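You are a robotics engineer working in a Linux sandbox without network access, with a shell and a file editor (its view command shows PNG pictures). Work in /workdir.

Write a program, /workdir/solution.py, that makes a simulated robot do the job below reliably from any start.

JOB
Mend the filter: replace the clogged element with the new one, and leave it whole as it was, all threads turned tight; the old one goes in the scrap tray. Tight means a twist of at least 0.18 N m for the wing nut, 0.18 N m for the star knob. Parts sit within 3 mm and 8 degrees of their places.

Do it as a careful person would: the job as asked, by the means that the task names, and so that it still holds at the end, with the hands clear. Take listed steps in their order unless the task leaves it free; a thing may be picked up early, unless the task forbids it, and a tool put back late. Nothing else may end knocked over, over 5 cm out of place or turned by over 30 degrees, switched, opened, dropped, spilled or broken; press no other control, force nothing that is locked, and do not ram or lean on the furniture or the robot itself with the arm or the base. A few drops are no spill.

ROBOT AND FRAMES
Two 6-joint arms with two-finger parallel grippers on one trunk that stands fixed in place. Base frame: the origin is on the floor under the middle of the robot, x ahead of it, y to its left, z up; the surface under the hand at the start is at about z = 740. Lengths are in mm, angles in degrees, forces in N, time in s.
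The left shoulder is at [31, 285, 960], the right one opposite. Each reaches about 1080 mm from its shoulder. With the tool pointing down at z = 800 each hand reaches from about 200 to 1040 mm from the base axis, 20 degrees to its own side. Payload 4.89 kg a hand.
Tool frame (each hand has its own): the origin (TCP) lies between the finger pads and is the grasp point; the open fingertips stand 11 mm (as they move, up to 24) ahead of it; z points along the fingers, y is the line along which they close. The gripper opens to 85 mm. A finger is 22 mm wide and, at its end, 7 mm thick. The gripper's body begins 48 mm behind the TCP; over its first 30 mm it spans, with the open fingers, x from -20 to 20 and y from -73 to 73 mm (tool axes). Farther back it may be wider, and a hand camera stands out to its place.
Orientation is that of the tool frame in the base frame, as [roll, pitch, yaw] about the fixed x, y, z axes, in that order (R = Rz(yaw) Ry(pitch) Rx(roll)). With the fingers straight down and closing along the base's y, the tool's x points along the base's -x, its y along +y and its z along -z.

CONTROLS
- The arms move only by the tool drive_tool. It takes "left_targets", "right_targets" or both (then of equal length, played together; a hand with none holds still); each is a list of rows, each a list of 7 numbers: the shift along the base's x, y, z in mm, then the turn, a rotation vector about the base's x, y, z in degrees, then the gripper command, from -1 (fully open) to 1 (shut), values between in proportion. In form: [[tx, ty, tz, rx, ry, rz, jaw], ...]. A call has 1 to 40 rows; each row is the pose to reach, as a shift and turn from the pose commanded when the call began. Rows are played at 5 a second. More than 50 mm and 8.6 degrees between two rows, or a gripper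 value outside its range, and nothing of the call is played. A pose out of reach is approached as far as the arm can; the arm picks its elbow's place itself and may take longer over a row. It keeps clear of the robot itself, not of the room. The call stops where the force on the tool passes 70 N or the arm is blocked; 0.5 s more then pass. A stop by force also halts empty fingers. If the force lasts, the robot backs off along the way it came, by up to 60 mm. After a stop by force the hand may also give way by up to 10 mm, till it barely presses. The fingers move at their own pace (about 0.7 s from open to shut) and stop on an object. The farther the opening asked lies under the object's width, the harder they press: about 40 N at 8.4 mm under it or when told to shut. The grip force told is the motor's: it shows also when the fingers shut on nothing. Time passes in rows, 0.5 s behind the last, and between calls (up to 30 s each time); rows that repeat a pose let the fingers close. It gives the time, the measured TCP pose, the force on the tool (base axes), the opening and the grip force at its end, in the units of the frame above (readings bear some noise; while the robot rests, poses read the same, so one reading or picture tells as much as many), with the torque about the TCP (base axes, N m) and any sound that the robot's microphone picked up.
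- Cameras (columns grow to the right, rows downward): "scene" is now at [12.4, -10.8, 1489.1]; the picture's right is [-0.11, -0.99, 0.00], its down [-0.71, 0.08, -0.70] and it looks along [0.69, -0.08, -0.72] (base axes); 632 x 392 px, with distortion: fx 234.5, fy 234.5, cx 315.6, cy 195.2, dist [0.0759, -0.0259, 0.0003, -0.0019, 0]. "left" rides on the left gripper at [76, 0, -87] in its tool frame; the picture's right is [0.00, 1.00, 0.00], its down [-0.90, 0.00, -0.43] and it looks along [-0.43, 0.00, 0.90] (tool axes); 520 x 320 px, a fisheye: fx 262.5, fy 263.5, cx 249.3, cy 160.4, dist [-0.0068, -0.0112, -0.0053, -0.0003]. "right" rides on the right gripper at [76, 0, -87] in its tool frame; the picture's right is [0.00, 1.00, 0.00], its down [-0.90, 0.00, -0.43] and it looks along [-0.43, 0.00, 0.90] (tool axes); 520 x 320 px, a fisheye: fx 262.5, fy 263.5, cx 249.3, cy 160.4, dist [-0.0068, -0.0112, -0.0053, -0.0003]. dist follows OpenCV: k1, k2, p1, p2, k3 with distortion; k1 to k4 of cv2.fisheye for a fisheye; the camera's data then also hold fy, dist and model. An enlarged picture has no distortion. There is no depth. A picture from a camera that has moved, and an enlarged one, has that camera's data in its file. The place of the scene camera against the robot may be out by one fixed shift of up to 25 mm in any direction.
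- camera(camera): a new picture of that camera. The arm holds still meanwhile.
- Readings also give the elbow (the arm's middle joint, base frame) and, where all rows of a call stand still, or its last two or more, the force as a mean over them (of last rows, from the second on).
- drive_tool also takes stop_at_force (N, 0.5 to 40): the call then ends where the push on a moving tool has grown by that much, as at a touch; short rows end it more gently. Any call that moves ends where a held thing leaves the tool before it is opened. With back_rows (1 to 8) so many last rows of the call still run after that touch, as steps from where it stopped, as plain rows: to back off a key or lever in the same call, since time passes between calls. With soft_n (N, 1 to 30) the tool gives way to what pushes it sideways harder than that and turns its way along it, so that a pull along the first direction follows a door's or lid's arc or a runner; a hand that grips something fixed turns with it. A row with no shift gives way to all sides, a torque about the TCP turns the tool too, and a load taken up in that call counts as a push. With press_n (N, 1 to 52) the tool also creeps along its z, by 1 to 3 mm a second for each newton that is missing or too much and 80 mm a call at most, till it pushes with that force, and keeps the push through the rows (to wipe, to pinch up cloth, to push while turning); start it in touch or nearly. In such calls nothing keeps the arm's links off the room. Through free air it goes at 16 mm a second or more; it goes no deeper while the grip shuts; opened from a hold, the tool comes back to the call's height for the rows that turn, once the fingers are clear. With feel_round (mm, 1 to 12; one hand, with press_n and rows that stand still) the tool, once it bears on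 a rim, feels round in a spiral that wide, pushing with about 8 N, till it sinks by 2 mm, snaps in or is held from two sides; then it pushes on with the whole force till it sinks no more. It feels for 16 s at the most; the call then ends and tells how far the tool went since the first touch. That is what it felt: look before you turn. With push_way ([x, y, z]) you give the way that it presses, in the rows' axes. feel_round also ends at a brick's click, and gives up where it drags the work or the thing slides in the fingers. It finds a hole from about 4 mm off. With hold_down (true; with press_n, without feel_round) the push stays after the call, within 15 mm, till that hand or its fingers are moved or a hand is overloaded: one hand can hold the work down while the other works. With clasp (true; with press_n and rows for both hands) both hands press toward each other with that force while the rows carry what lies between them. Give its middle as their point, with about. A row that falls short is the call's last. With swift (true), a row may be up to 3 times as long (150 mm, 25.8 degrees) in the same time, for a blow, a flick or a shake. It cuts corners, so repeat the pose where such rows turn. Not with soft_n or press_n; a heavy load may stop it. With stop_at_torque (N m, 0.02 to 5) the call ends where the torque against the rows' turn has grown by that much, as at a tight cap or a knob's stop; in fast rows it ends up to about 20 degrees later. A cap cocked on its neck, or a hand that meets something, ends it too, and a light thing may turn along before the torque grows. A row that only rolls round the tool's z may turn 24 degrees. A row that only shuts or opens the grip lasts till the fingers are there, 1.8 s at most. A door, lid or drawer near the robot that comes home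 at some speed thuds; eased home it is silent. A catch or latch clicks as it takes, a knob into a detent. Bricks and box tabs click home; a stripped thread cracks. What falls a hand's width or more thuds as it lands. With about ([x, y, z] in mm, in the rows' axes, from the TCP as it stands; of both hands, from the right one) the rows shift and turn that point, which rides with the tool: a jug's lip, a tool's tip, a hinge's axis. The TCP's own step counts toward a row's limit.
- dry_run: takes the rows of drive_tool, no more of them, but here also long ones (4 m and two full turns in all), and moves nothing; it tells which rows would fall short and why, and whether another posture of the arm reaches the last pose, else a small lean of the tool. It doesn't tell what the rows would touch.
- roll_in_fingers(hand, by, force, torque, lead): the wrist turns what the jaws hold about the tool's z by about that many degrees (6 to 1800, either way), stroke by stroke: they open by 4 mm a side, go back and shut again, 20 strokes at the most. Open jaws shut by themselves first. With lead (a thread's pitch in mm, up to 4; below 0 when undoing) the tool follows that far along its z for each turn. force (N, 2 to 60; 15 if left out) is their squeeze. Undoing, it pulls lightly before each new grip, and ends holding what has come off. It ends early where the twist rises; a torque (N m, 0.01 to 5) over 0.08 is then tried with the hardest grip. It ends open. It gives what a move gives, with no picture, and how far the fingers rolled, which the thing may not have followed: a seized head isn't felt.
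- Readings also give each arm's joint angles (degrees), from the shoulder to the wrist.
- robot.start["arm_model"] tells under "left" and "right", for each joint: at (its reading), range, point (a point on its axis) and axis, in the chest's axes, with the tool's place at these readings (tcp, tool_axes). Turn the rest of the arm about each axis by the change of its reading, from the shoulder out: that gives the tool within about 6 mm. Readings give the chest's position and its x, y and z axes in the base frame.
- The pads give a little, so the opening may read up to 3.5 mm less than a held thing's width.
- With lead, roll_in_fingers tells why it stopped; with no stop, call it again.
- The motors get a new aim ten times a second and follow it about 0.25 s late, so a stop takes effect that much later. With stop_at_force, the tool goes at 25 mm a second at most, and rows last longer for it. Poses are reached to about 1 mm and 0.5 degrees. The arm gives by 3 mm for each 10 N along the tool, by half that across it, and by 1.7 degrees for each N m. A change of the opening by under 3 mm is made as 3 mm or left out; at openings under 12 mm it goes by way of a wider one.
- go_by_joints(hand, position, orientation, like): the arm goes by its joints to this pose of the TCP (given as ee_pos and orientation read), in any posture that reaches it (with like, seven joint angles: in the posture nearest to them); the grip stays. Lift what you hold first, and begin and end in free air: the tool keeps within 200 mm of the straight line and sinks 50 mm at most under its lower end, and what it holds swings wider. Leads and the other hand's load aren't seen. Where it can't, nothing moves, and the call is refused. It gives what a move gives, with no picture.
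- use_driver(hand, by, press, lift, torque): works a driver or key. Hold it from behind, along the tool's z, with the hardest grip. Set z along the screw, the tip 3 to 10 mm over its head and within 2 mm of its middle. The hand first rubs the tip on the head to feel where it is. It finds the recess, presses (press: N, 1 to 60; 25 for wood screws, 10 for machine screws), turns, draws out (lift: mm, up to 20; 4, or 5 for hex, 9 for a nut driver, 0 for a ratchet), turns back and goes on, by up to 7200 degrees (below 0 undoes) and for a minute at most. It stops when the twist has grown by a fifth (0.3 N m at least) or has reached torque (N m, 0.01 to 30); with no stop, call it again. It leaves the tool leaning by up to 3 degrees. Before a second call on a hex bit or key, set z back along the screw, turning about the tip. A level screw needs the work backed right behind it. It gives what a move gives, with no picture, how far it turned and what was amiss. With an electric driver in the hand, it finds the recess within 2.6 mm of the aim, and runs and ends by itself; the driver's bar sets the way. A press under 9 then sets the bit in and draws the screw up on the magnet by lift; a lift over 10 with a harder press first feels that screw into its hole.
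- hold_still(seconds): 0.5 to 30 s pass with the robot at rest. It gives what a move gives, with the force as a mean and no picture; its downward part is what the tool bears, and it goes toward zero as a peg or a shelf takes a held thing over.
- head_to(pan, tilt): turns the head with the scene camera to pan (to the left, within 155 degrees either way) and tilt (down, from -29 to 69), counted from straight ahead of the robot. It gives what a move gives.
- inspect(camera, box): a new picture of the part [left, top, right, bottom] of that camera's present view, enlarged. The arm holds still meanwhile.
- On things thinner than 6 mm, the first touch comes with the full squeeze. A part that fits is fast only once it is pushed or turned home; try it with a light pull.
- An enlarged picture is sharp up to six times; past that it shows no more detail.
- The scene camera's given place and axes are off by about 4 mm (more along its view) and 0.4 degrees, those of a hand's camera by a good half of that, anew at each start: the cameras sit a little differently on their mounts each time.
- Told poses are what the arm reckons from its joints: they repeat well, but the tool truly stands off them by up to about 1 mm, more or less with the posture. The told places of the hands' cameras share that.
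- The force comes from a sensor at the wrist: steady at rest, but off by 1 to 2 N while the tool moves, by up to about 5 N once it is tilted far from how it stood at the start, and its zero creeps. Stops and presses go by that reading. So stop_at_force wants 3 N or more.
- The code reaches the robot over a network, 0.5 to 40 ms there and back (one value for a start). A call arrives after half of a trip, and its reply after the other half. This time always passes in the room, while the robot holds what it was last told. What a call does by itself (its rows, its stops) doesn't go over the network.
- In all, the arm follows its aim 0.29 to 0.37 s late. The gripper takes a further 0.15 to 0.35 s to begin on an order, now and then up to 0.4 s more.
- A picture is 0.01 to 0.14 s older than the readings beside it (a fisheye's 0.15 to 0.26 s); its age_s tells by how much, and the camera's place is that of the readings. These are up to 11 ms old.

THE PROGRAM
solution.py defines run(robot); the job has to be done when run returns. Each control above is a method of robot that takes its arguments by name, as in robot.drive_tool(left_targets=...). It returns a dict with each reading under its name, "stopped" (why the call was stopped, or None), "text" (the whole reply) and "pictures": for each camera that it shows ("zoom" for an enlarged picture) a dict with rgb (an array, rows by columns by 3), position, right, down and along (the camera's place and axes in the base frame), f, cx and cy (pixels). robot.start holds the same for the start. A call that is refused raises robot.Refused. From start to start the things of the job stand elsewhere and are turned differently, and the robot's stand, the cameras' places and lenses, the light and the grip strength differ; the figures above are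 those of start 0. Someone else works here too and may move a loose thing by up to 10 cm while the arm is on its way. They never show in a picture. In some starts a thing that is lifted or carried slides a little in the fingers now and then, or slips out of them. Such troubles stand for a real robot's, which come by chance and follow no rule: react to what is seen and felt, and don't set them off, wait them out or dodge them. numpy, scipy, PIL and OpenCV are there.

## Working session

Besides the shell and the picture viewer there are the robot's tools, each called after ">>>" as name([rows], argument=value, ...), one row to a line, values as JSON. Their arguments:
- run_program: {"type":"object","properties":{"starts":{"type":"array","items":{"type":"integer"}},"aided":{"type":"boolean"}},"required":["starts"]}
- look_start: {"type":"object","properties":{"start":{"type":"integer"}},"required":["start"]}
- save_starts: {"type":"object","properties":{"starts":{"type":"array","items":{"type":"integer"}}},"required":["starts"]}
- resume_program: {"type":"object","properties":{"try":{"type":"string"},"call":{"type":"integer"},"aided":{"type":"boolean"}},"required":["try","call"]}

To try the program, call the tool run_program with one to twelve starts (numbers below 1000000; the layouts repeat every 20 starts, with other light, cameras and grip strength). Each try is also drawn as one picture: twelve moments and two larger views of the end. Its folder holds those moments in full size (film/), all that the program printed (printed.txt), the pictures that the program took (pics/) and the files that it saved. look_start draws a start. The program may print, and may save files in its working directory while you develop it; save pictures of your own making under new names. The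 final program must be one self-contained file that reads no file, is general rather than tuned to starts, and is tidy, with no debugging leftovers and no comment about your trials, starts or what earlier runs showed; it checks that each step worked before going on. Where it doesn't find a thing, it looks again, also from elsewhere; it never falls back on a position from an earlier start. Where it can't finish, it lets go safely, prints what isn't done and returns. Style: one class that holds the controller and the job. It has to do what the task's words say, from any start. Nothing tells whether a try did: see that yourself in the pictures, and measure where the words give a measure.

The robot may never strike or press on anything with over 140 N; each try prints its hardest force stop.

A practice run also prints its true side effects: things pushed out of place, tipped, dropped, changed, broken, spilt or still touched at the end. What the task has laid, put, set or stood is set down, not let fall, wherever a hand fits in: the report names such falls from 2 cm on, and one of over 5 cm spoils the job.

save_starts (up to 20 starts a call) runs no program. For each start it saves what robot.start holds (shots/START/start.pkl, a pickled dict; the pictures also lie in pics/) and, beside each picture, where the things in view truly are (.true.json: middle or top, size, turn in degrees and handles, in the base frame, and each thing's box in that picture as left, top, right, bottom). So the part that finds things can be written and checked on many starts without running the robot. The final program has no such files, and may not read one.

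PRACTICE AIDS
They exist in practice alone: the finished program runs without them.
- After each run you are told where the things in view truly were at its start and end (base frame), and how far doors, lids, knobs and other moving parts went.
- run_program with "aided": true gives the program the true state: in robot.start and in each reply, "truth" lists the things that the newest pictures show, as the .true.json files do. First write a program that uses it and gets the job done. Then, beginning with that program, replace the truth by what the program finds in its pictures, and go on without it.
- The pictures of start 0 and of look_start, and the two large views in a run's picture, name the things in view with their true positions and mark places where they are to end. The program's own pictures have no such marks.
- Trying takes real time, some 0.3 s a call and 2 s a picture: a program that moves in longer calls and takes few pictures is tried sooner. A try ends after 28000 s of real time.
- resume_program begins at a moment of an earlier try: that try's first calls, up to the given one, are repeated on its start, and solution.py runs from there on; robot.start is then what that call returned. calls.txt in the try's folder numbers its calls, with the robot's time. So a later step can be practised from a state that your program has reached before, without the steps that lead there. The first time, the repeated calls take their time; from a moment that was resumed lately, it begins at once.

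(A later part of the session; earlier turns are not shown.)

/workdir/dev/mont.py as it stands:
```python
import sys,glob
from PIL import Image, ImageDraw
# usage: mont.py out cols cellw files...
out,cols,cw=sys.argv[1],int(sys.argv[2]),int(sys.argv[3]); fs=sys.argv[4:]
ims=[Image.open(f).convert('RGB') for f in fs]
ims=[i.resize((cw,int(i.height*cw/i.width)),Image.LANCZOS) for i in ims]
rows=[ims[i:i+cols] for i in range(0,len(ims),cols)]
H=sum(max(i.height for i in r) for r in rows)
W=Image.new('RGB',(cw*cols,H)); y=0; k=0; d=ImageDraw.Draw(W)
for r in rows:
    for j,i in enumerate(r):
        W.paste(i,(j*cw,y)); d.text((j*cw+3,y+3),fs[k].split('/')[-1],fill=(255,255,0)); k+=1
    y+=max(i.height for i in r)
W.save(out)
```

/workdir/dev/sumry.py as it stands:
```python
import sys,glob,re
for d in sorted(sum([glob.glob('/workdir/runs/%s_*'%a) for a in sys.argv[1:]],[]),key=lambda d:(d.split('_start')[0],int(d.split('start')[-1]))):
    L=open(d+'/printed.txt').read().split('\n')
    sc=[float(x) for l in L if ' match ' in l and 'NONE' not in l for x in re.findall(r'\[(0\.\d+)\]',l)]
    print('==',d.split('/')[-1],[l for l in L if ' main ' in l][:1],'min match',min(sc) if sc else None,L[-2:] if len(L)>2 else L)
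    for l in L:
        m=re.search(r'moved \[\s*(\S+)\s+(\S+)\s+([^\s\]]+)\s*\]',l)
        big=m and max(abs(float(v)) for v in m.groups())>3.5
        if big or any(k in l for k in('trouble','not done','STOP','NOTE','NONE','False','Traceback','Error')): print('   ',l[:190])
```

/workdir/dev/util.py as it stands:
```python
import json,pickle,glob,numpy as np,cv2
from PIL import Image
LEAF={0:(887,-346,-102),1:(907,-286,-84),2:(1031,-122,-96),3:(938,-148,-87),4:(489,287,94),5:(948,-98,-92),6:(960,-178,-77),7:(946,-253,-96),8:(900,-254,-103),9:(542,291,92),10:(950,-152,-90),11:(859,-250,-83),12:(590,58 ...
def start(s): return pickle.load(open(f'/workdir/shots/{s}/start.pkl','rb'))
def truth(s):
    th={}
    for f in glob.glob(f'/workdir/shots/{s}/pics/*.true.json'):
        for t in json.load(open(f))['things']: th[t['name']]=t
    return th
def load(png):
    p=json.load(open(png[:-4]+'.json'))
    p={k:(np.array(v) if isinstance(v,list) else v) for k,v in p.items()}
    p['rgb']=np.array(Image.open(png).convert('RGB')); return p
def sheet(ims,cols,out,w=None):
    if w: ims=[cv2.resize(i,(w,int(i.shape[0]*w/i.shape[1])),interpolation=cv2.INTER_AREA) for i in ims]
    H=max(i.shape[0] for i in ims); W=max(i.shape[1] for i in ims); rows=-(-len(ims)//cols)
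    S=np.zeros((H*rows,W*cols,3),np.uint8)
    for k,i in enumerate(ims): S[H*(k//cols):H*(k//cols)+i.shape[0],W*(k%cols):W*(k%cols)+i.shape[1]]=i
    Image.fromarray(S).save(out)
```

>>> run_program(starts=[1,2,3,4,9,12], aided=true)

```text
start 1: the program ran to its end; ended at 849 s after 308 calls; force stops 0; side effects: none; picture: runs/019_start1/film.png
truly, at the start (base frame, mm): new element middle [634.0, -236.0, 772.0], turned -144.0 degrees; filter hood middle [620.0, -80.0, 843.0], turned -90.0 degrees; star knob middle [620.0, -80.0, 919.0], turned -90.0 degrees; scrap top [700.0, 280.0, 744.0], turned -90.0 degrees
truly, at the end (base frame, mm): new element middle [621.0, -80.0, 812.0], turned -144.0 degrees; filter hood middle [621.0, -80.0, 843.0], turned -90.0 degrees; star knob middle [620.0, -80.0, 919.0], turned -137.0 degrees; clogged element middle [699.0, 278.0, 776.0], turned 165.0 degrees; scrap top [700.0, 280.0, 744.0], turned -90.0 degrees
d:0.07 180d:0.04 180d:0.06 180d:0.04 180d:0.05 180d:0.05 180d:0.05 180d:0.03 *39d:-0.05 8d:0.16 8d:0.34 3d:0.36 3d:0.37 3d:0.46 z 886.1 yaw -32 F [-2.9  0.1  0.3] Tz 0.46 w 16.4 g 35.5
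[246 654]   match r wing nut [0.61] [621.32 -78.65 860.45] -4 err [1.32 1.35 0.45] tilt 0 dyaw 0
done: fit the wing nut
[246 654] STEP install hood
[248 658]   match r hood [0.7] [391.61 -79.14 740.  ] -0 err [1.61 0.86 0.  ] tilt 0
[251 663]   match r hood [0.63] [391.56 -79.46 740.  ] -0 err [1.56 0.54 0.  ] tilt 0
[252 665]   grasp r hood [391.61 -79.14 875.5   -0.1    0.  ] z 875.9 yaw -0 F [-0.8 -0.5  0.8] Tz 0.03 w 34.4 g 35.5
[255 671]   grip hood [0.65, 0.52] True moved [-0.32  0.51  0.72] lean 0.3 foot [621.61 -78.28 933.48] err [ 1.5   0.83 -0.52] tilt 0
[258 683]   touch True -0.7 z 915.9 yaw -0 F [ 0.   0.1 -1.3] Tz 0.01 w 34.4 g 35.5
[259 683]   grip hood [0.66, 0.66] True moved [0.06 0.04 0.1 ] lean 0.3 foot [622.41 -78.74 779.19] err [ 1.41  1.37 -0.81] tilt 0
[262 688]   match r hood [0.71] [622.19 -78.28 779.84] -0 err [ 1.19  1.72 -0.16] tilt 0
done: fit the hood
[262 688] STEP install star knob
[264 692]   match r star knob [0.67] [467.67  49.41 740.  ] -0 err [1.67 1.41 0.  ] tilt 0 dyaw -0
[267 698]   match r star knob [0.72] [467.41  49.29 740.  ] -0 err [1.41 1.29 0.  ] tilt 0 dyaw -0
[268 700]   grasp r star knob [467.67  49.41 771.    -0.37   0.  ] z 771.3 yaw -0 F [-0.1 -0.2  0.3] Tz 0.04 w 32.8 g 35.5
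[271 705]   grip star knob [0.7, 0.7] True moved [-0.81  0.84  0.74] lean -0.1 foot [622.97 -77.81 982.07] err [ 1.95  1.16 -0.93] tilt 1 dyaw 1
[273 713]   touch True -1.5 z 943.0 yaw 0 F [0.6 0.5 1.1] Tz -0.01 w 32.8 g 35.4
[274 713]   grip star knob [0.74, 0.75] True moved [ 0.24  0.24 -0.41] lean -0.1 foot [621.46 -79.03 911.37] err [ 1.54  1.   -0.63] tilt 0 dyaw -0
[277 717]   match r star knob [0.66] [621.3  -78.85 912.12] -1 err [1.3  1.15 0.12] tilt 0 dyaw -0
[279 719]   match r star knob [0.66] [621.45 -78.98 912.15] -1 err [1.45 1.02 0.15] tilt 0 dyaw -0
[282 726]   grasp r star knob [621.45 -78.98 943.15  -1.41   0.  ] z 942.7 yaw -1 F [0.  0.  0.5] Tz 0.02 w 32.8 g 35.4
[303 839]   screw 146d:0.03 -7N 300d:0.02 300d:0.04 300d:0.03 300d:0.04 300d:0.04 300d:0.03 *213d:-0.10 8d:0.27 5d:0.34 3d:0.29 4d:0.41 z 936.4 yaw -80 F [ 0.1 -0.2 -0.1] Tz 0.41 w 32.3 g 35.9
[306 843]   match r star knob [0.64] [621.8  -78.79 906.18] 43 err [1.8  1.21 0.18] tilt 0 dyaw 0
done: fit the star knob
[306 843] STEP withdraw
The filter is mended.
[308 849] END

start 2: the program ran to its end; ended at 833 s after 313 calls; force stops 0; side effects: none; picture: runs/019_start2/film.png
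truly, at the start (base frame, mm): new element middle [763.0, -249.0, 772.0], turned -66.0 degrees; filter hood middle [720.0, 70.0, 843.0], turned -90.0 degrees; star knob middle [720.0, 70.0, 919.0], turned -90.0 degrees; scrap top [800.0, 430.0, 744.0], turned -90.0 degrees
truly, at the end (base frame, mm): new element middle [720.0, 70.0, 812.0], turned -66.0 degrees; retaining plate middle [720.0, 71.0, 849.0], turned -90.0 degrees; filter hood middle [719.0, 70.0, 843.0], turned -89.0 degrees; wing nut middle [720.0, 70.0, 870.0], turned -180.0 degrees; star knob middle [720.0, 70.0, 919.0], turned -136.0 degrees; clogged element middle [800.0, 431.0, 776.0], turned -90.0 degrees; scrap top [800.0, 430.0, 744.0], turned -90.0 degrees
.02 180d:0.02 180d:0.01 180d:0.03 180d:0.02 180d:0.01 *167d:-0.04 8d:0.12 5d:0.14 8d:0.17 7d:0.27 4d:0.35 3d:0.40 z 886.1 yaw -27 F [ 0.4 -0.6  0.4] Tz 0.4 w 15.9 g 39.5
[251 643]   match l wing nut [0.63] [719.45  70.26 861.  ] 0 err [-0.55  0.26  1.  ] tilt 0 dyaw 0
done: fit the wing nut
[251 643] STEP install hood
[253 647]   match l hood [0.74] [503.41  -7.91 740.5 ] 0 err [-0.59  0.09  0.5 ] tilt 0
[256 652]   match l hood [0.68] [503.01  -7.88 740.5 ] 0 err [-0.99  0.12  0.5 ] tilt 0
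[257 655]   grasp l hood [503.41  -7.91 876.     0.01   0.  ] z 876.8 yaw 0 F [ 0.6  0.4 -0.5] Tz 0.0 w 34.5 g 40.1
[260 661]   grip hood [0.71, 0.53] True moved [-0.98 -0.37  1.06] lean 0.3 foot [720.09  69.85 934.14] err [ 0.09 -0.15  0.14] tilt 0
[263 673]   touch True -1.0 z 916.9 yaw -0 F [0.  0.1 0.6] Tz 0.0 w 34.5 g 39.8
[264 673]   grip hood [0.67, 0.48] True moved [ 0.79 -0.05 -0.44] lean 0.3 foot [719.13  70.3  779.98] err [ 0.02  0.3  -0.02] tilt 0
[267 679]   match l hood [0.74] [719.4   70.63 779.33] 0 err [ 0.4   0.63 -0.67] tilt 0
done: fit the hood
[267 679] STEP install star knob
[269 682]   match l star knob [0.72] [650.4  258.16 740.5 ] -0 err [0.4  0.16 0.5 ] tilt 0 dyaw -0
[272 688]   match l star knob [0.7] [650.01 257.96 740.5 ] -0 err [ 0.01 -0.04  0.5 ] tilt 0 dyaw -0
[273 690]   grasp l star knob [650.4  258.16 771.5   -0.29   0.  ] z 771.9 yaw -0 F [0.  0.8 0. ] Tz 0.0 w 32.8 g 39.8
[276 695]   grip star knob [0.67, 0.67] True moved [-0.69 -0.92  0.58] lean -0.0 foot [720.8   68.74 982.92] err [-0.17 -0.27 -0.08] tilt 1 dyaw 1
[278 702]   touch True -1.0 z 944.0 yaw 0 F [-0.4  0.7  0.9] Tz 0.0 w 32.8 g 40.1
[279 702]   grip star knob [0.69, 0.68] True moved [-0.07 -0.01  0.13] lean 0.1 foot [720.2   70.24 911.89] err [ 0.11  0.19 -0.11] tilt 0 dyaw -0
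[282 707]   match l star knob [0.71] [719.81  70.44 912.66] -0 err [-0.19  0.44  0.66] tilt 0 dyaw -0
[284 709]   match l star knob [0.71] [719.62  70.34 912.56] -0 err [-0.38  0.34  0.56] tilt 0 dyaw -0
[287 717]   grasp l star knob [719.62  70.34 943.56  -0.01   0.  ] z 943.6 yaw -0 F [-0.6  3.4 -0.1] Tz 0.02 w 32.8 g 39.2
[308 824]   screw 185d:0.02 -7N 300d:0.01 300d:0.02 300d:0.02 300d:0.03 300d:0.03 300d:0.02 *176d:-0.17 8d:0.29 3d:0.27 4d:0.37 3d:0.51 z 937.4 yaw -79 F [ 0.   0.3 -0.5] Tz 0.51 w 32.5 g 39.7
[311 828]   match l star knob [0.65] [719.72  70.49 906.68] 45 err [-0.28  0.49  0.68] tilt 0 dyaw 1
done: fit the star knob
[311 828] STEP withdraw
The filter is mended.
[313 833] END

start 3: the program ran to its end; ended at 869 s after 312 calls; force stops 0; side effects: none; picture: runs/019_start3/film.png
truly, at the start (base frame, mm): new element middle [665.0, -200.0, 772.0], turned 91.0 degrees; filter hood middle [620.0, -30.0, 843.0], turned -90.0 degrees; star knob middle [620.0, -30.0, 919.0], turned -90.0 degrees; scrap top [700.0, 330.0, 744.0], turned -90.0 degrees
truly, at the end (base frame, mm): new element middle [620.0, -29.0, 812.0], turned 90.0 degrees; retaining plate middle [620.0, -30.0, 849.0], turned -90.0 degrees; filter hood middle [620.0, -30.0, 843.0], turned -90.0 degrees; wing nut middle [620.0, -30.0, 870.0], turned 179.0 degrees; star knob middle [620.0, -30.0, 919.0], turned -135.0 degrees; clogged element middle [695.0, 333.0, 776.0], turned -90.0 degrees; scrap top [700.0, 330.0, 744.0], turned -90.0 degrees
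04 180d:0.02 180d:0.03 180d:0.03 *39d:-0.02 8d:0.13 8d:0.20 6d:0.31 3d:0.37 3d:0.42 z 885.7 yaw -30 F [ 2.   0.1 -0.5] Tz 0.42 w 16.0 g 32.3
[250 668]   match r wing nut [0.61] [619.05 -28.99 860.64] -1 err [-0.95  1.01  0.64] tilt 0 dyaw -0
done: fit the wing nut
[250 668] STEP install hood
[252 673]   match r hood [0.7] [ 504.11 -228.13  740.  ] -0 err [-0.89  0.87  0.  ] tilt 0
[255 678]   match r hood [0.6] [ 503.59 -228.05  740.  ] -0 err [-1.41  0.95  0.  ] tilt 0
[256 681]   grasp r hood [ 504.11 -228.13  875.5    -0.      0.  ] z 875.7 yaw -0 F [-0.7  0.1 -0.2] Tz 0.01 w 34.4 g 32.1
[259 687]   grip hood [0.64, 0.53] True moved [-0.89  0.19  1.13] lean -0.4 foot [620.45 -30.06 933.08] err [-0.44  0.94 -0.92] tilt 0
[262 699]   touch True -0.9 z 915.9 yaw -0 F [-0.3  0.4 -2.2] Tz 0.01 w 34.4 g 32.2
[263 699]   grip hood [0.62, 0.48] True moved [ 0.08 -0.3  -0.4 ] lean -0.4 foot [618.73 -28.27 779.49] err [-1.05  1.18 -0.52] tilt 0
[266 705]   match r hood [0.71] [619.5  -29.01 779.39] 0 err [-0.5   0.99 -0.61] tilt 0
done: fit the hood
[266 705] STEP install star knob
[268 708]   match r star knob [0.69] [446.25  69.91 740.  ] -0 err [-0.75  0.91  0.  ] tilt 0 dyaw -0
[271 714]   match r star knob [0.67] [445.45  70.04 740.  ] -0 err [-1.55  1.04  0.  ] tilt 0 dyaw -0
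[272 716]   grasp r star knob [446.25  69.91 771.    -0.16   0.  ] z 771.5 yaw -0 F [-1.4  0.5 -0.4] Tz 0.01 w 32.8 g 31.8
[275 722]   grip star knob [0.65, 0.66] True moved [-1.1  -0.01  1.19] lean 0.1 foot [621.05 -29.87 981.61] err [ 0.06  0.12 -1.39] tilt 0 dyaw -0
[277 729]   touch True -1.6 z 943.6 yaw -0 F [-0.9  0.3  0.4] Tz 0.01 w 32.8 g 31.8
[278 729]   grip star knob [0.67, 0.67] True moved [ 0.04  0.03 -0.17] lean 0.0 foot [619.41 -29.34 911.08] err [-0.57  0.65 -0.92] tilt 0 dyaw 1
[281 733]   match r star knob [0.68] [619.4  -29.21 912.06] -1 err [-0.6   0.79  0.06] tilt 0 dyaw 0
[283 736]   match r star knob [0.67] [619.24 -29.33 912.23] -1 err [-0.76  0.67  0.23] tilt 0 dyaw 0
[286 743]   grasp r star knob [619.24 -29.33 943.23  -0.51   0.  ] z 943.8 yaw -1 F [-0.8 -2.4 -0.2] Tz 0.01 w 32.8 g 31.2
[307 860]   screw 143d:0.04 -9N 300d:0.03 300d:0.03 300d:0.02 300d:0.01 300d:0.02 300d:0.03 *220d:-0.18 8d:0.32 3d:0.37 3d:0.37 3d:0.43 z 937.3 yaw -81 F [-2.  -0.4 -0.5] Tz 0.43 w 32.8 g 30.7
[310 864]   match r star knob [0.68] [619.32 -29.15 906.  ] 45 err [-0.68  0.85 -0.  ] tilt 0 dyaw -0
done: fit the star knob
[310 864] STEP withdraw
The filter is mended.
[312 869] END

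start 4: the program ran to its end; ended at 910 s after 552 calls; force stops 0; side effects: none; picture: runs/019_start4/film.png
truly, at the start (base frame, mm): new element middle [671.0, 304.0, 772.0], turned -136.0 degrees; filter hood middle [780.0, 30.0, 843.0], turned 90.0 degrees; star knob middle [780.0, 30.0, 919.0], turned 90.0 degrees; scrap top [700.0, -330.0, 744.0], turned 90.0 degrees; leaflet middle [489.0, 287.0, 873.0], turned 94.0 degrees; scrap tray middle [700.0, -330.0, 755.0], turned 90.0 degrees
truly, at the end (base frame, mm): new element middle [780.0, 30.0, 812.0], turned -138.0 degrees; retaining plate middle [779.0, 30.0, 849.0], turned 89.0 degrees; filter hood middle [867.0, 216.0, 785.0], turned 50.0 degrees; wing nut middle [780.0, 30.0, 870.0], turned 3.0 degrees; star knob middle [592.0, -39.0, 753.0], turned 0.0 degrees; clogged element middle [696.0, -331.0, 776.0], turned 93.0 degrees; scrap top [700.0, -330.0, 744.0], turned 90.0 degrees; leaflet middle [489.0, 287.0, 873.0], turned 94.0 degrees
NE [751.92 101.96 740.1 ] 
[487 855]   match l hood [0.11] NONE [655.92 613.96 740.1 ] 
[490 858]   match l hood [0.22] NONE [819.92 269.96 740.1 ] 
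[491 858]   match l hood [0.26] NONE [755.92 133.96 740.1 ] 
[494 861]   match l hood [0.23] NONE [795.92 241.96 740.1 ] 
[495 861]   match l hood [0.24] NONE [715.92  97.96 740.1 ] 
[496 861]   match l hood [0.19] NONE [539.92 433.96 740.1 ] 
[499 864]   match l hood [0.18] NONE [719.92 153.96 740.1 ] 
[500 864]   match l hood [0.25] NONE [539.92 449.96 740.1 ] 
[501 864]   match l hood [0.22] NONE [547.92 349.96 740.1 ] 
[504 868]   match l hood [0.18] NONE [771.92 237.96 740.1 ] 
[505 868]   match l hood [0.23] NONE [ 655.92 -250.04  740.1 ] 
[506 868]   match l hood [0.14] NONE [435.92 373.96 740.1 ] 
[510 875]   match r hood [0.25] NONE [543.92 333.96 740.1 ] 
[511 875]   match r hood [0.17] NONE [555.92 137.96 740.1 ] 
[512 875]   match r hood [0.22] NONE [487.92 205.96 740.1 ] 
trouble: the hood is not to be seen
[513 875]   match r hood [0.26] NONE [543.92 333.96 740.1 ] 
[514 875]   match r hood [0.18] NONE [555.92 137.96 740.1 ] 
[515 875]   match r hood [0.22] NONE [487.92 205.96 740.1 ] 
[517 875]   match l hood [0.23] NONE [695.92 113.96 740.1 ] 
[518 875]   match l hood [0.11] NONE [323.92 241.96 740.1 ] 
[519 875]   match l hood [0.07] NONE [307.92 125.96 740.1 ] 
[523 885]   match l hood [0.18] NONE [855.92 213.96 740.1 ] 
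[524 885]   match l hood [0.21] NONE [751.92 101.96 740.1 ] 
[525 885]   match l hood [0.11] NONE [655.92 609.96 740.1 ] 
[528 888]   match l hood [0.19] NONE [819.92 269.96 740.1 ] 
[529 888]   match l hood [0.21] NONE [755.92 133.96 740.1 ] 
[532 890]   match l hood [0.24] NONE [795.92 241.96 740.1 ] 
[533 890]   match l hood [0.22] NONE [715.92  97.96 740.1 ] 
[534 890]   match l hood [0.2] NONE [539.92 433.96 740.1 ] 
[537 894]   match l hood [0.2] NONE [719.92 153.96 740.1 ] 
[538 894]   match l hood [0.19] NONE [539.92 453.96 740.1 ] 
[539 894]   match l hood [0.25] NONE [547.92 349.96 740.1 ] 
[542 897]   match l hood [0.19] NONE [771.92 237.96 740.1 ] 
[543 897]   match l hood [0.23] NONE [ 651.92 -250.04  740.1 ] 
[544 897]   match l hood [0.14] NONE [435.92 377.96 740.1 ] 
[548 905]   match r hood [0.26] NONE [543.92 333.96 740.1 ] 
[549 905]   match r hood [0.14] NONE [555.92 137.96 740.1 ] 
[550 905]   match r hood [0.2] NONE [487.92 205.96 740.1 ] 
trouble: the hood is not to be seen
[550 905] STEP withdraw
not done: fit the hood; fit the star knob
[552 910] END

start 9: the program ran to its end; ended at 883 s after 326 calls; force stops 0; side effects: none; picture: runs/019_start9/film.png
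truly, at the start (base frame, mm): new element middle [818.0, 309.0, 772.0], turned 63.0 degrees; filter hood middle [780.0, 30.0, 843.0], turned 90.0 degrees; star knob middle [780.0, 30.0, 919.0], turned 90.0 degrees; scrap top [700.0, -330.0, 744.0], turned 90.0 degrees; leaflet middle [542.0, 291.0, 873.0], turned 92.0 degrees
truly, at the end (base frame, mm): new element middle [780.0, 29.0, 812.0], turned 63.0 degrees; filter hood middle [780.0, 31.0, 843.0], turned 91.0 degrees; star knob middle [780.0, 30.0, 919.0], turned -14.0 degrees; clogged element middle [700.0, -329.0, 776.0], turned 91.0 degrees; scrap top [700.0, -330.0, 744.0], turned 90.0 degrees; leaflet middle [542.0, 291.0, 873.0], turned 92.0 degrees
0.03 180d:0.02 180d:0.01 180d:0.03 180d:0.00 180d:0.03 *164d:-0.03 8d:0.13 8d:0.18 8d:0.18 7d:0.26 4d:0.35 3d:0.39 z 886.4 yaw -28 F [-0.2  0.6 -0.3] Tz 0.39 w 15.9 g 40.9
[265 690]   match l wing nut [0.59] [780.34  30.44 860.84] -0 err [0.34 0.44 0.84] tilt 0 dyaw -0
done: fit the wing nut
[265 690] STEP install hood
[267 694]   match l hood [0.68] [928.47 205.97 740.2 ] -15 err [ 0.47 -0.03  0.2 ] tilt 0
[270 700]   match l hood [0.7] [928.28 205.9  740.2 ] -15 err [ 0.28 -0.1   0.2 ] tilt 0
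[271 702]   grasp l hood [924.61 207.03 875.7  -15.26 -12.  ] z 875.5 yaw -15 F [-0.5  0.2  1.1] Tz 0.01 w 34.3 g 40.6
[274 707]   grip hood [0.67, 0.67] True moved [-0.5  -0.    0.35] lean -11.9 foot [781.55  30.46 933.25] err [0.66 0.35 0.25] tilt 0
[277 720]   touch True -0.3 z 915.4 yaw 0 F [ 0.4  0.  -0.5] Tz 0.02 w 34.3 g 40.8
[278 720]   grip hood [0.64, 0.47] True moved [ 0.04  0.15 -0.07] lean -11.9 foot [782.08  30.61 779.95] err [ 1.64 -0.5  -0.06] tilt 0
[281 725]   match l hood [0.67] [780.74  30.84 779.39] -0 err [ 0.74 -0.16 -0.61] tilt 0
done: fit the hood
[281 725] STEP install star knob
[283 729]   match l star knob [0.64] [606.93 -70.16 740.2 ] -0 err [0.93 0.84 0.2 ] tilt 0 dyaw -0
[286 734]   match l star knob [0.66] [606.54 -70.5  740.2 ] -0 err [0.54 0.5  0.2 ] tilt 0 dyaw -0
[287 737]   grasp l star knob [606.93 -70.16 771.2   -0.43   0.  ] z 771.6 yaw -0 F [ 0.1  0.8 -0.5] Tz 0.01 w 32.4 g 40.9
[290 742]   grip star knob [0.63, 0.62] True moved [-0.58 -0.01  0.18] lean 0.2 foot [780.86  30.57 982.22] err [ 0.95 -0.36  0.22] tilt 1 dyaw -0
[292 749]   touch True -0.8 z 943.5 yaw -0 F [-0.2  0.1  0.2] Tz 0.0 w 32.4 g 41.3
[293 749]   grip star knob [0.64, 0.64] True moved [-0.06  0.1   0.23] lean 0.3 foot [780.79  29.72 911.7 ] err [ 0.75 -0.21 -0.3 ] tilt 0 dyaw -1
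[296 753]   match l star knob [0.68] [780.71  30.27 912.3 ] -1 err [0.71 0.27 0.3 ] tilt 0 dyaw -1
[298 755]   match l star knob [0.68] [780.64  30.24 912.67] -1 err [0.64 0.24 0.67] tilt 0 dyaw -1
[301 762]   grasp l star knob [780.64  30.24 943.67  -0.54   0.  ] z 944.2 yaw -1 F [ 0.1 -2.   0.8] Tz -0.02 w 32.4 g 41.0
[321 874]   screw 185d:0.03 -4N 300d:0.03 300d:0.03 300d:0.03 300d:0.03 300d:0.03 300d:0.04 *176d:-0.16 8d:0.36 3d:0.32 3d:0.50 z 938.3 yaw -76 F [-1.4  0.9  1.2] Tz 0.5 w 32.7 g 41.0
[324 878]   match l star knob [0.68] [781.    30.25 906.47] -14 err [1.   0.25 0.47] tilt 0 dyaw -0
done: fit the star knob
[324 878] STEP withdraw
The filter is mended.
[326 883] END

start 12: the program ran to its end; ended at 866 s after 319 calls; force stops 0; side effects: none; picture: runs/019_start12/film.png
truly, at the start (base frame, mm): new element middle [673.0, 204.0, 772.0], turned -8.0 degrees; filter hood middle [830.0, 180.0, 843.0], turned 90.0 degrees; star knob middle [830.0, 180.0, 919.0], turned 90.0 degrees; scrap top [750.0, -180.0, 744.0], turned 90.0 degrees; scrap tray middle [750.0, -180.0, 755.0], turned 90.0 degrees
truly, at the end (base frame, mm): filter hood middle [830.0, 181.0, 843.0], turned 89.0 degrees; star knob middle [830.0, 180.0, 919.0], turned 47.0 degrees; clogged element middle [745.0, -181.0, 776.0], turned 105.0 degrees; scrap top [750.0, -180.0, 744.0], turned 90.0 degrees; leaflet middle [597.0, 500.0, 873.0], turned 90.0 degrees
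180d:0.01 180d:0.01 180d:0.01 180d:0.06 180d:0.04 180d:0.05 180d:0.06 *7d:-0.01 8d:0.13 8d:0.25 5d:0.33 3d:0.38 3d:0.45 z 886.4 yaw -28 F [ 1.6  0.1 -0.1] Tz 0.45 w 16.1 g 26.0
[259 667]   match l wing nut [0.62] [829.41 179.47 860.17] 1 err [-0.59 -0.53  0.17] tilt 0 dyaw -0
done: fit the wing nut
[259 667] STEP install hood
[261 671]   match l hood [0.71] [830.24 410.24 739.7 ] 0 err [ 0.24 -0.76 -0.3 ] tilt 0
[264 676]   match l hood [0.69] [829.69 410.09 739.7 ] 0 err [-0.31 -0.91 -0.3 ] tilt 0
[265 678]   grasp l hood [826.24 410.23 875.2    0.04 -12.  ] z 876.1 yaw 0 F [0.6 0.4 1.6] Tz 0.02 w 34.5 g 26.0
[268 684]   grip hood [0.7, 0.7] True moved [-0.63 -0.05  1.04] lean -11.8 foot [830.72 179.84 933.21] err [-0.28 -1.16 -0.79] tilt 0
[271 696]   touch True -1.1 z 915.9 yaw -1 F [ 0.4  0.  -0.2] Tz 0.04 w 34.5 g 26.0
[272 696]   grip hood [0.68, 0.68] True moved [ 0.23  0.11 -0.42] lean -11.8 foot [829.77 180.12 778.97] err [-0.12 -0.88 -1.03] tilt 0
[275 702]   match l hood [0.68] [830.23 179.95 778.32] -0 err [ 0.23 -1.05 -1.68] tilt 0
done: fit the hood
[275 702] STEP install star knob
[277 705]   match l star knob [0.62] [676.13  50.58 739.7 ] -0 err [-0.87 -0.42 -0.3 ] tilt 0 dyaw -0
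[280 710]   match l star knob [0.67] [675.56  50.51 739.7 ] -0 err [-1.44 -0.49 -0.3 ] tilt 0 dyaw -0
[281 713]   grasp l star knob [676.13  50.58 770.7   -0.13   0.  ] z 771.1 yaw -0 F [ 0.5 -0.7  0.6] Tz 0.01 w 32.9 g 25.7
[284 718]   grip star knob [0.65, 0.66] True moved [-0.68  0.04  0.9 ] lean 0.1 foot [830.03 179.29 981.6 ] err [-0.93 -0.67 -1.4 ] tilt 0 dyaw 0
[286 725]   touch True -1.3 z 943.2 yaw -0 F [ 0.5 -0.4  1.3] Tz 0.02 w 32.9 g 25.8
[287 725]   grip star knob [0.68, 0.69] True moved [ 0.3   0.21 -0.25] lean 0.1 foot [829.43 179.53 911.16] err [-0.52 -0.53 -0.85] tilt 0 dyaw -0
[290 730]   match l star knob [0.61] [829.46 179.5  911.8 ] -0 err [-0.54 -0.5  -0.2 ] tilt 0 dyaw -0
[292 732]   match l star knob [0.6] [829.55 179.44 911.89] -0 err [-0.45 -0.56 -0.11] tilt 0 dyaw -0
[295 738]   grasp l star knob [829.55 179.44 942.89  -0.28   0.  ] z 943.2 yaw -0 F [1.4 0.8 0.9] Tz 0.01 w 32.9 g 25.3
[314 858]   screw 175d:0.06 -7N 300d:0.03 300d:0.04 300d:0.02 300d:0.06 300d:0.01 300d:0.04 *185d:-0.11 8d:0.18 8d:0.47 z 938.9 yaw -75 F [0.2 0.  2.9] Tz 0.47 w 32.4 g 25.6
[317 861]   match l star knob [0.65] [829.53 179.27 906.  ] -13 err [-0.47 -0.73 -0.  ] tilt 0 dyaw 0
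done: fit the star knob
[317 861] STEP withdraw
The filter is mended.
[319 866] END
```

```bash
cd /workdir && python3 dev/sumry.py 019 | grep -v "hood \[0\.[012]" | head -120
```

```text
== 019_start1 ['[5 0]   main right leaflet (array([ 909.07, -283.87]), -84)'] min match 0.54 ['[308 849] END', '']
== 019_start2 ['[6 0]   main left leaflet (array([1023.72, -124.75]), -96)'] min match 0.59 ['[313 833] END', '']
    [4 0]   match l new element [0.32] NONE [ 719.72 -185.75  740.  ] 
    [145 360]   match r scrap tray [0.29] NONE [651.65 258.32 740.5 ] 
    [146 360]   match r scrap tray [0.41] NONE [ 991.65 -249.68  740.5 ] 
== 019_start3 ['[5 0]   main right leaflet (array([ 939.46, -150.06]), -86)'] min match 0.44 ['[312 869] END', '']
    [144 371]   match r scrap tray [0.25] NONE [447.29  66.61 740.  ] 
== 019_start4 ['[14 7]   main left leaflet (array([488.1 , 283.37]), 94)'] min match 0.51 ['[552 910] END', '']
    [2 0]   match r filter [0.12] NONE [ 636. -240.  780.] 
    [3 0]   match r filter [0.13] NONE [ 584. -312.  780.] 
    [5 0]   match l filter [0.18] NONE [ 608. -176.  780.] 
    [6 0]   match l filter [0.16] NONE [532. 400. 780.] 
    [7 0]   match l filter [0.18] NONE [ 664. -120.  780.] 
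    [154 372]   match l scrap tray [0.21] NONE [591.92 -42.04 740.1 ] 
    [178 426]   match l new element [0.07] NONE [672.46 299.22 740.  ] 
    trouble: the new element is not where it was
    [189 442]   grip new element [0.7, 0.71] True moved [-3.36 -0.57  5.18] lean 24.6 foot [780.8   31.2  928.17] err [-0.27  0.07 -0.83] tilt 1
    [209 489]   touch False -8.0 z 873.9 yaw -15 F [1.5 0.3 9.7] Tz 0.0 w 21.6 g 33.7
    trouble: the retaining plate does not go down on its place
    [216 504]   touch False -8.0 z 874.1 yaw -15 F [ 0.6  0.7 10.5] Tz -0.03 w 21.6 g 33.7
    trouble: the retaining plate does not go down on its place
    [287 704]    STOP stopped in row 7 (left hand): the held thing left the tool; the commanded pose is now the measured one
    trouble: stopped in row 7 (left hand): the held thing left the tool; the commanded pose is now the measured one
    trouble: the hood is not where it was
    [293 708]   match l hood [0.3] NONE [747.92 117.96 740.1 ] 
    trouble: the hood is not to be seen
    trouble: the hood is not to be seen
    trouble: the hood is not to be seen
    trouble: the hood is not to be seen
    trouble: the hood is not to be seen
    trouble: the hood is not to be seen
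    trouble: the hood is not to be seen
    not done: fit the hood; fit the star knob
== 019_start9 ['[14 8]   main left leaflet (array([540.95, 291.16]), 91)'] min match 0.52 ['[326 883] END', '']
    [2 0]   match r filter [0.12] NONE [ 588. -312.  780.] 
    [3 0]   match r filter [0.12] NONE [ 640. -236.  780.] 
    [5 0]   match l filter [0.15] NONE [ 580. -152.  780.] 
    [6 0]   match l filter [0.19] NONE [ 624. -108.  780.] 
    [7 0]   match l filter [0.16] NONE [700. 288. 780.] 
    [200 494]   touch False -8.0 z 873.8 yaw -0 F [ 1.6  0.2 10.4] Tz -0.01 w 21.9 g 40.3
    trouble: the retaining plate does not go down on its place
== 019_start12 ['[8 0]   main left leaflet (array([588.44, 497.62]), 90)'] min match 0.49 ['[319 866] END', '']
    [2 0]   match r filter [0.1] NONE [ 384. -568.  780.] 
    [3 0]   match r filter [0.1] NONE [ 544. -600.  780.] 
    [4 0]   match r filter [0.11] NONE [ 616. -208.  780.] 
    [151 368]   match r scrap tray [0.19] NONE [673.76  51.41 739.7 ] 
```

View /workdir/runs/019_start4/film.png

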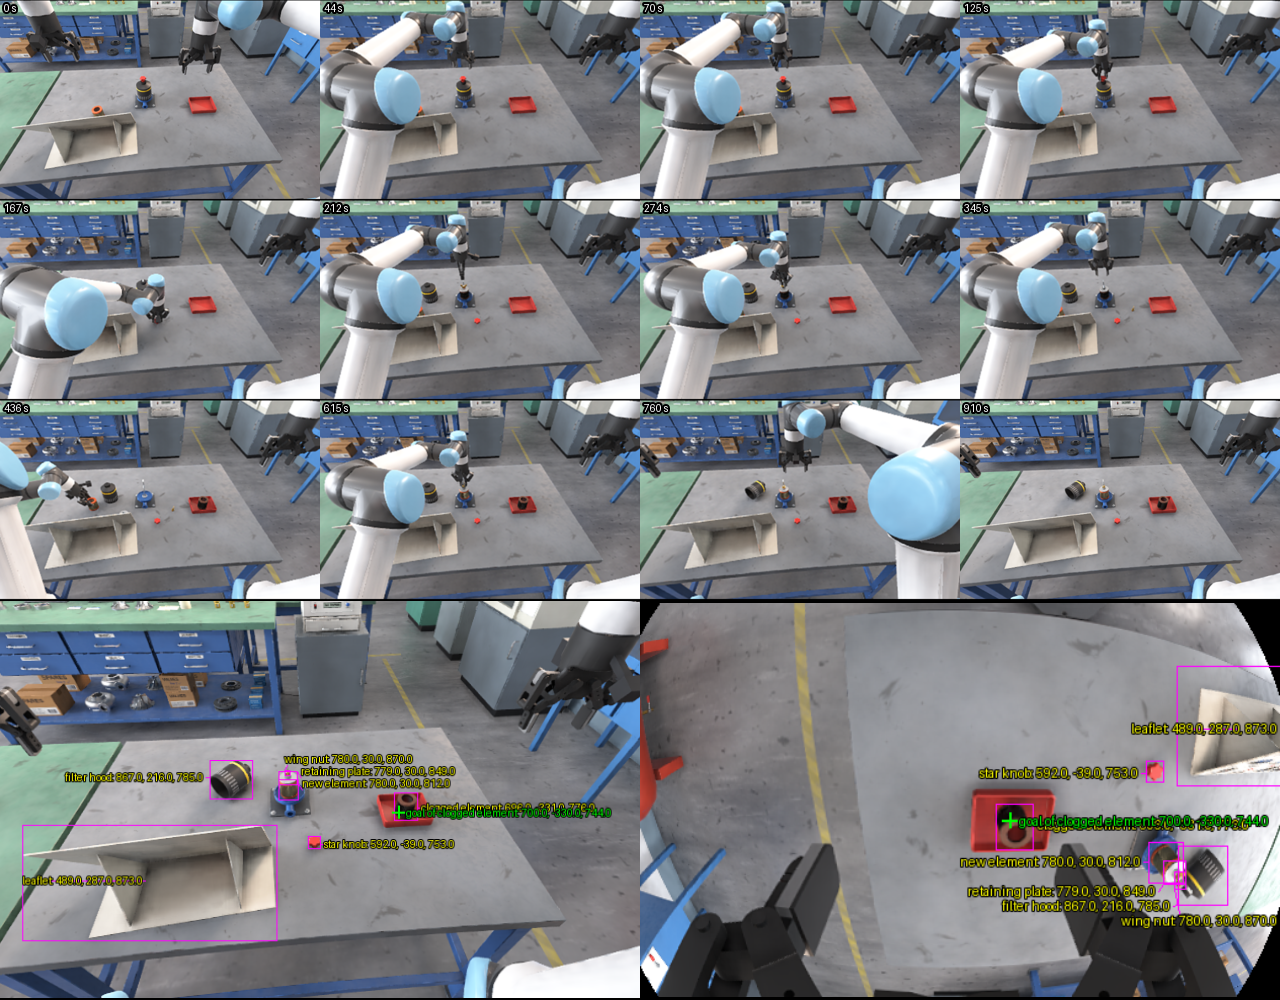

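```bash
cd /workdir && awk '/STEP install new/,/not to be seen/' runs/019_start4/printed.txt | cut -c1-200 | head -75; echo; awk '/STEP install retaining/,/done: fit the retaining/' runs/019_start9/printed.txt | cut -c1-200; sed -n 280,292p runs/019_start4/calls.txt; ls runs/019_start4/pics | awk '$0>"276" && $0<"296"' | grep png
```

```text
[174 413] STEP install new element
[178 426]   match l new element [0.07] NONE [672.46 299.22 740.  ] 
trouble: the new element is not where it was
[180 426]   match l new element [0.7] [745.04 351.6  740.1 ] -0 err [-0.96 -0.4   0.1 ] tilt 0
[182 428]   match l new element [0.7] [745.66 351.86 740.1 ] -0 err [-0.34 -0.14  0.1 ] tilt 0
[185 433]   match l new element [0.7] [745.48 351.58 740.1 ] -0 err [-0.52 -0.42  0.1 ] tilt 0
[186 436]   grasp l new element [743.5  359.91 803.1  105.    25.  ] z 803.5 yaw 105 F [0.6 2.1 0.9] Tz -0.06 w 57.2 g 33.3
[189 442]   grip new element [0.7, 0.71] True moved [-3.36 -0.57  5.18] lean 24.6 foot [780.8   31.2  928.17] err [-0.27  0.07 -0.83] tilt 1
[192 455]   touch True -0.0 z 849.6 yaw 105 F [0.7 1.3 0.5] Tz -0.07 w 57.2 g 32.8
[193 455]   grip new element [0.64, 0.63] True moved [-0.27 -0.11 -0.2 ] lean 24.6 foot [780.68  30.33 780.19] err [-0.39  0.43  0.19] tilt 1
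[196 460]   match l new element [0.69] [780.45  30.27 780.45] -0 err [-0.55  0.27  0.45] tilt 0
done: fit the new element
[196 460] STEP install retaining plate
[199 467]   match l retaining plate [0.76] [669.92 161.01 740.1 ] -30 err [-0.08  0.01  0.6 ] tilt 0
[202 472]   match l retaining plate [0.77] [669.78 160.66 740.1 ] -30 err [-0.22 -0.34  0.6 ] tilt 0
[203 474]   grasp l retaining plate [669.92 161.01 775.1  -45.1    0.  ] z 775.1 yaw -45 F [-0.3  0.8  0.7] Tz 0.02 w 21.6 g 34.0
[206 480]   grip retaining plate [0.65, 0.64] True moved [-1.28  0.63  1.4 ] lean 0.3 foot [781.33  30.47 932.68] err [ 1.34 -0.57 -0.82] tilt 0
[209 489]   touch False -8.0 z 873.9 yaw -15 F [1.5 0.3 9.7] Tz 0.0 w 21.6 g 33.7
[210 489]   grip retaining plate [0.61, 0.62] True moved [ 1.08  0.08 -1.25] lean 0.3 foot [779.41  30.25 838.75] err [0.33 0.23 0.25] tilt 0
trouble: the retaining plate does not go down on its place
[213 494]   grip retaining plate [0.67, 0.66] True moved [-0.91 -0.28  1.2 ] lean 0.3 foot [780.5   29.88 933.44] err [ 0.46 -0.15 -1.06] tilt 0
[216 504]   touch False -8.0 z 874.1 yaw -15 F [ 0.6  0.7 10.5] Tz -0.03 w 21.6 g 33.7
[217 504]   grip retaining plate [0.62, 0.62] True moved [ 1.15  0.41 -0.92] lean 0.3 foot [779.28  30.03 838.66] err [0.18 0.01 0.16] tilt 0
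trouble: the retaining plate does not go down on its place
[220 509]   grip retaining plate [0.64, 0.64] True moved [-1.13 -0.21  0.79] lean 0.3 foot [780.37  29.69 933.87] err [ 1.34 -0.34 -1.63] tilt 0
[222 517]   touch True -1.1 z 874.2 yaw -15 F [-0.1  0.1  0.7] Tz 0.01 w 21.6 g 33.8
[223 517]   grip retaining plate [0.59, 0.6] True moved [ 1.26  0.07 -0.87] lean 0.3 foot [778.98  29.98 838.84] err [-0.05 -0.05 -0.66] tilt 0
[226 522]   match l retaining plate [0.62] [778.83  29.85 839.38] -0 err [-0.17 -0.15  0.88] tilt 0
done: fit the retaining plate
[226 522] STEP install wing nut
[228 526]   match l wing nut [0.66] [ 680.32 -143.35  740.1 ] -23 err [ 0.32 -0.35  0.1 ] tilt 0 dyaw -0
[231 531]   match l wing nut [0.66] [ 679.79 -142.92  740.1 ] -23 err [-0.21  0.08  0.1 ] tilt 0 dyaw -0
[232 534]   grasp l wing nut [ 680.32 -143.35  765.8   -23.17    0.  ] z 766.6 yaw -23 F [0.2 0.7 0.6] Tz 0.01 w 16.0 g 33.7
[235 539]   grip wing nut [0.62, 0.64] True moved [-0.51 -0.45  0.09] lean -0.1 foot [780.3   30.11 937.51] err [ 0.27  0.08 -0.49] tilt 0 dyaw 0
[237 546]   touch True +0.2 z 894.1 yaw -0 F [0.2 0.3 1.3] Tz 0.01 w 16.0 g 33.8
[238 546]   grip wing nut [0.51, 0.51] True moved [0.35 0.03 0.31] lean 0.0 foot [779.96  30.03 867.2 ] err [-0.1  -0.08  0.2 ] tilt 0 dyaw -0
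[241 551]   match l wing nut [0.51] [779.49  30.01 867.77] 2 err [-0.51  0.01  0.77] tilt 0 dyaw -0
[243 554]   match l wing nut [0.52] [779.83  29.81 867.67] 2 err [-0.17 -0.19  0.67] tilt 0 dyaw -0
[246 561]   grasp l wing nut [779.83  29.81 893.37   1.52   0.  ] z 893.3 yaw 2 F [-0.6  4.1  0.6] Tz 0.01 w 16.0 g 33.8
[277 686]   screw 188d:0.04 -7N 180d:0.03 180d:0.03 180d:0.03 180d:0.04 180d:0.04 180d:0.05 180d:0.03 180d:0.03 180d:0.04 180d:0.03 *164d:-0.03 8d:0.14 8d:0.16 8d:0.16 8d:0.32 3d:0.39 z 885.9 yaw -25 
[280 690]   match l wing nut [0.63] [779.81  30.15 860.75] 3 err [-0.19  0.15  0.75] tilt 0 dyaw -0
done: fit the wing nut
[280 690] STEP install hood
[282 695]   match l hood [0.69] [819.17 255.85 740.1 ] -0 err [-0.83 -0.15  0.1 ] tilt 0
[285 700]   match l hood [0.69] [818.83 255.39 740.1 ] -0 err [-1.17 -0.61  0.1 ] tilt 0
[286 702]   grasp l hood [815.17 255.85 875.6   -0.02 -12.  ] z 875.5 yaw -0 F [-0.1  0.7  0.2] Tz -0.04 w 34.4 g 33.2
[287 704]    STOP stopped in row 7 (left hand): the held thing left the tool; the commanded pose is now the measured one
trouble: stopped in row 7 (left hand): the held thing left the tool; the commanded pose is now the measured one
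[290 708]   match l hood [0.2] NONE [818.43 255.29 740.1 ] 
trouble: the hood is not where it was
[292 708]   match l hood [0.17] NONE [811.92 241.96 740.1 ] 
[293 708]   match l hood [0.3] NONE [747.92 117.96 740.1 ] 
[294 708]   match l hood [0.14] NONE [867.92 561.96 740.1 ] 
[296 708]   match r hood [0.21] NONE [699.92 -58.04 740.1 ] 
[297 708]   match r hood [0.09] NONE [ 323.92 -262.04  740.1 ] 
[298 708]   match r hood [0.13] NONE [535.92  77.96 740.1 ] 
[301 712]   match l hood [0.18] NONE [855.92 213.96 740.1 ] 
[302 712]   match l hood [0.23] NONE [751.92 101.96 740.1 ] 
[303 712]   match l hood [0.11] NONE [655.92 609.96 740.1 ] 
[306 714]   match l hood [0.22] NONE [819.92 265.96 740.1 ] 
[307 714]   match l hood [0.23] NONE [755.92 133.96 740.1 ] 
[310 717]   match l hood [0.23] NONE [795.92 241.96 740.1 ] 
[311 717]   match l hood [0.25] NONE [715.92  97.96 740.1 ] 
[312 717]   match l hood [0.19] NONE [539.92 433.96 740.1 ] 
[315 720]   match l hood [0.2] NONE [719.92 149.96 740.1 ] 
[316 720]   match l hood [0.25] NONE [539.92 449.96 740.1 ] 
[317 720]   match l hood [0.23] NONE [547.92 349.96 740.1 ] 
[320 724]   match l hood [0.19] NONE [771.92 237.96 740.1 ] 
[321 724]   match l hood [0.23] NONE [ 651.92 -246.04  740.1 ] 
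[322 724]   match l hood [0.15] NONE [435.92 373.96 740.1 ] 
[326 731]   match r hood [0.26] NONE [543.92 333.96 740.1 ] 
[327 731]   match r hood [0.16] NONE [555.92 137.96 740.1 ] 
[328 731]   match r hood [0.17] NONE [ 671.92 -202.04  740.1 ] 
trouble: the hood is not to be seen

[188 468] STEP install retaining plate
[190 472]   match l retaining plate [0.72] [745.89 226.76 740.2 ] 30 err [0.89 0.76 0.7 ] tilt 0
[193 477]   match l retaining plate [0.7] [745.37 226.22 740.2 ] 30 err [0.37 0.22 0.7 ] tilt 0
[194 479]   grasp l retaining plate [745.89 226.76 775.2   29.8    0.  ] z 774.9 yaw 30 F [-0.2  0.1  0.8] Tz 0.01 w 21.9 g 40.8
[197 485]   grip retaining plate [0.6, 0.62] True moved [-1.89  0.25  1.12] lean -0.0 foot [782.1   30.36 932.58] err [ 2.1   0.36 -0.92] tilt 0
[200 494]   touch False -8.0 z 873.8 yaw -0 F [ 1.6  0.2 10.4] Tz -0.01 w 21.9 g 40.3
[201 494]   grip retaining plate [0.6, 0.6] True moved [ 1.05  0.05 -1.1 ] lean -0.0 foot [779.75  29.85 839.08] err [ 0.66 -0.13  0.58] tilt 0
trouble: the retaining plate does not go down on its place
[204 499]   grip retaining plate [0.6, 0.59] True moved [-1.15 -0.02  0.92] lean 0.0 foot [780.82  29.92 934.16] err [ 1.78 -0.06 -1.34] tilt 0
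[206 508]   touch True -1.1 z 873.7 yaw -0 F [-0.4  0.3  0.9] Tz 0.01 w 21.9 g 41.1
[207 508]   grip retaining plate [0.59, 0.61] True moved [ 1.45  0.24 -1.54] lean 0.0 foot [779.53  29.97 839.6 ] err [ 0.57 -0.02  0.1 ] tilt 0
[210 512]   match l retaining plate [0.57] [779.65  30.3  839.6 ] -0 err [0.65 0.3  1.1 ] tilt 0
done: fit the retaining plate
280 690.3 s inspect
281 694.7 s drive_tool
282 694.7 s inspect
283 696.2 s drive_tool
284 699.6 s drive_tool
285 699.6 s inspect
286 702.1 s drive_tool
287 704.0 s drive_tool
288 705.6 s drive_tool
289 707.7 s drive_tool
290 707.7 s inspect
291 708.0 s camera
292 708.1 s inspect
276_zoom.png
279_zoom.png
281_zoom.png
```

```bash
cd /workdir && python3 - <<'EOF'
import sys; sys.path.insert(0,'dev')
from util import *
s=start(4); print(s['arm_model']['left']['range'], s['arm_model']['left']['at'])
import os
print(sorted(f for f in os.listdir('runs/019_start4/pics') if f.endswith('png'))[-8:], len(os.listdir('runs/019_start4/pics')))
F=pickle.load(open('runs/019_start4/fits.pkl','rb')); print(F[-1]['truth']['filter hood'])
EOF
ls runs/019_start4/film
```

```text
[[-170.0, 170.0], [-95.0, 112.0], [0.0, 0.0], [2.0, 164.0], [-66.0, 273.0], [-170.0, 170.0], [-175.0, 175.0]] [-1.37, 3.05, 0.01, 80.58, 83.65, 89.99, -1.35]
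['588_left.png', '589_zoom.png', '590_zoom.png', '591_zoom.png', '594_right.png', '595_zoom.png', '596_zoom.png', '597_zoom.png'] 560
{'name': 'filter hood', 'centre': [867.0, 216.0, 785.0], 'size': [90.0, 90.0, 126.0], 'yaw': 50.0, 'tilt': 90, 'foot_top_z': [722.0, 848.0], 'handles': [[909.0, 181.0, 785.0]], 'at': 550}
00_0s.png
01_44s.png
02_70s.png
03_125s.png
04_167s.png
05_212s.png
06_274s.png
07_345s.png
08_436s.png
09_615s.png
10_760s.png
11_910s.png
```

```bash
cd /workdir && ls runs/019_start4/pics | grep png | awk '$0>"305" && $0<"345"' | tr '\n' ' '; python3 - <<'EOF'
import sys; sys.path.insert(0,'dev')
from util import *
F=pickle.load(open('runs/019_start4/fits.pkl','rb'))
print([ (f['call'],f['shape']) for f in F if 280<f['call']<305])
EOF
```

```text
322_zoom.png 324_zoom.png 327_zoom.png 332_zoom.png 333_left.png 334_zoom.png 335_zoom.png 336_zoom.png 337_right.png 338_zoom.png 339_zoom.png 340_zoom.png 342_left.png 343_zoom.png 344_zoom.png [(282, 'HOOD'), (285, 'HOOD'), (290, 'HOOD'), (292, 'HOOD'), (293, 'HOOD'), (294, 'HOOD'), (296, 'HOOD'), (297, 'HOOD'), (298, 'HOOD'), (301, 'HOOD'), (302, 'HOOD'), (303, 'HOOD')]
```

```bash
cd /workdir && P=runs/019_start4/pics; python3 dev/mont.py /tmp/m.png 3 420 $P/324_zoom.png $P/327_zoom.png $P/332_zoom.png $P/333_left.png $P/342_left.png $P/343_zoom.png
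```

```text
(no output)
```

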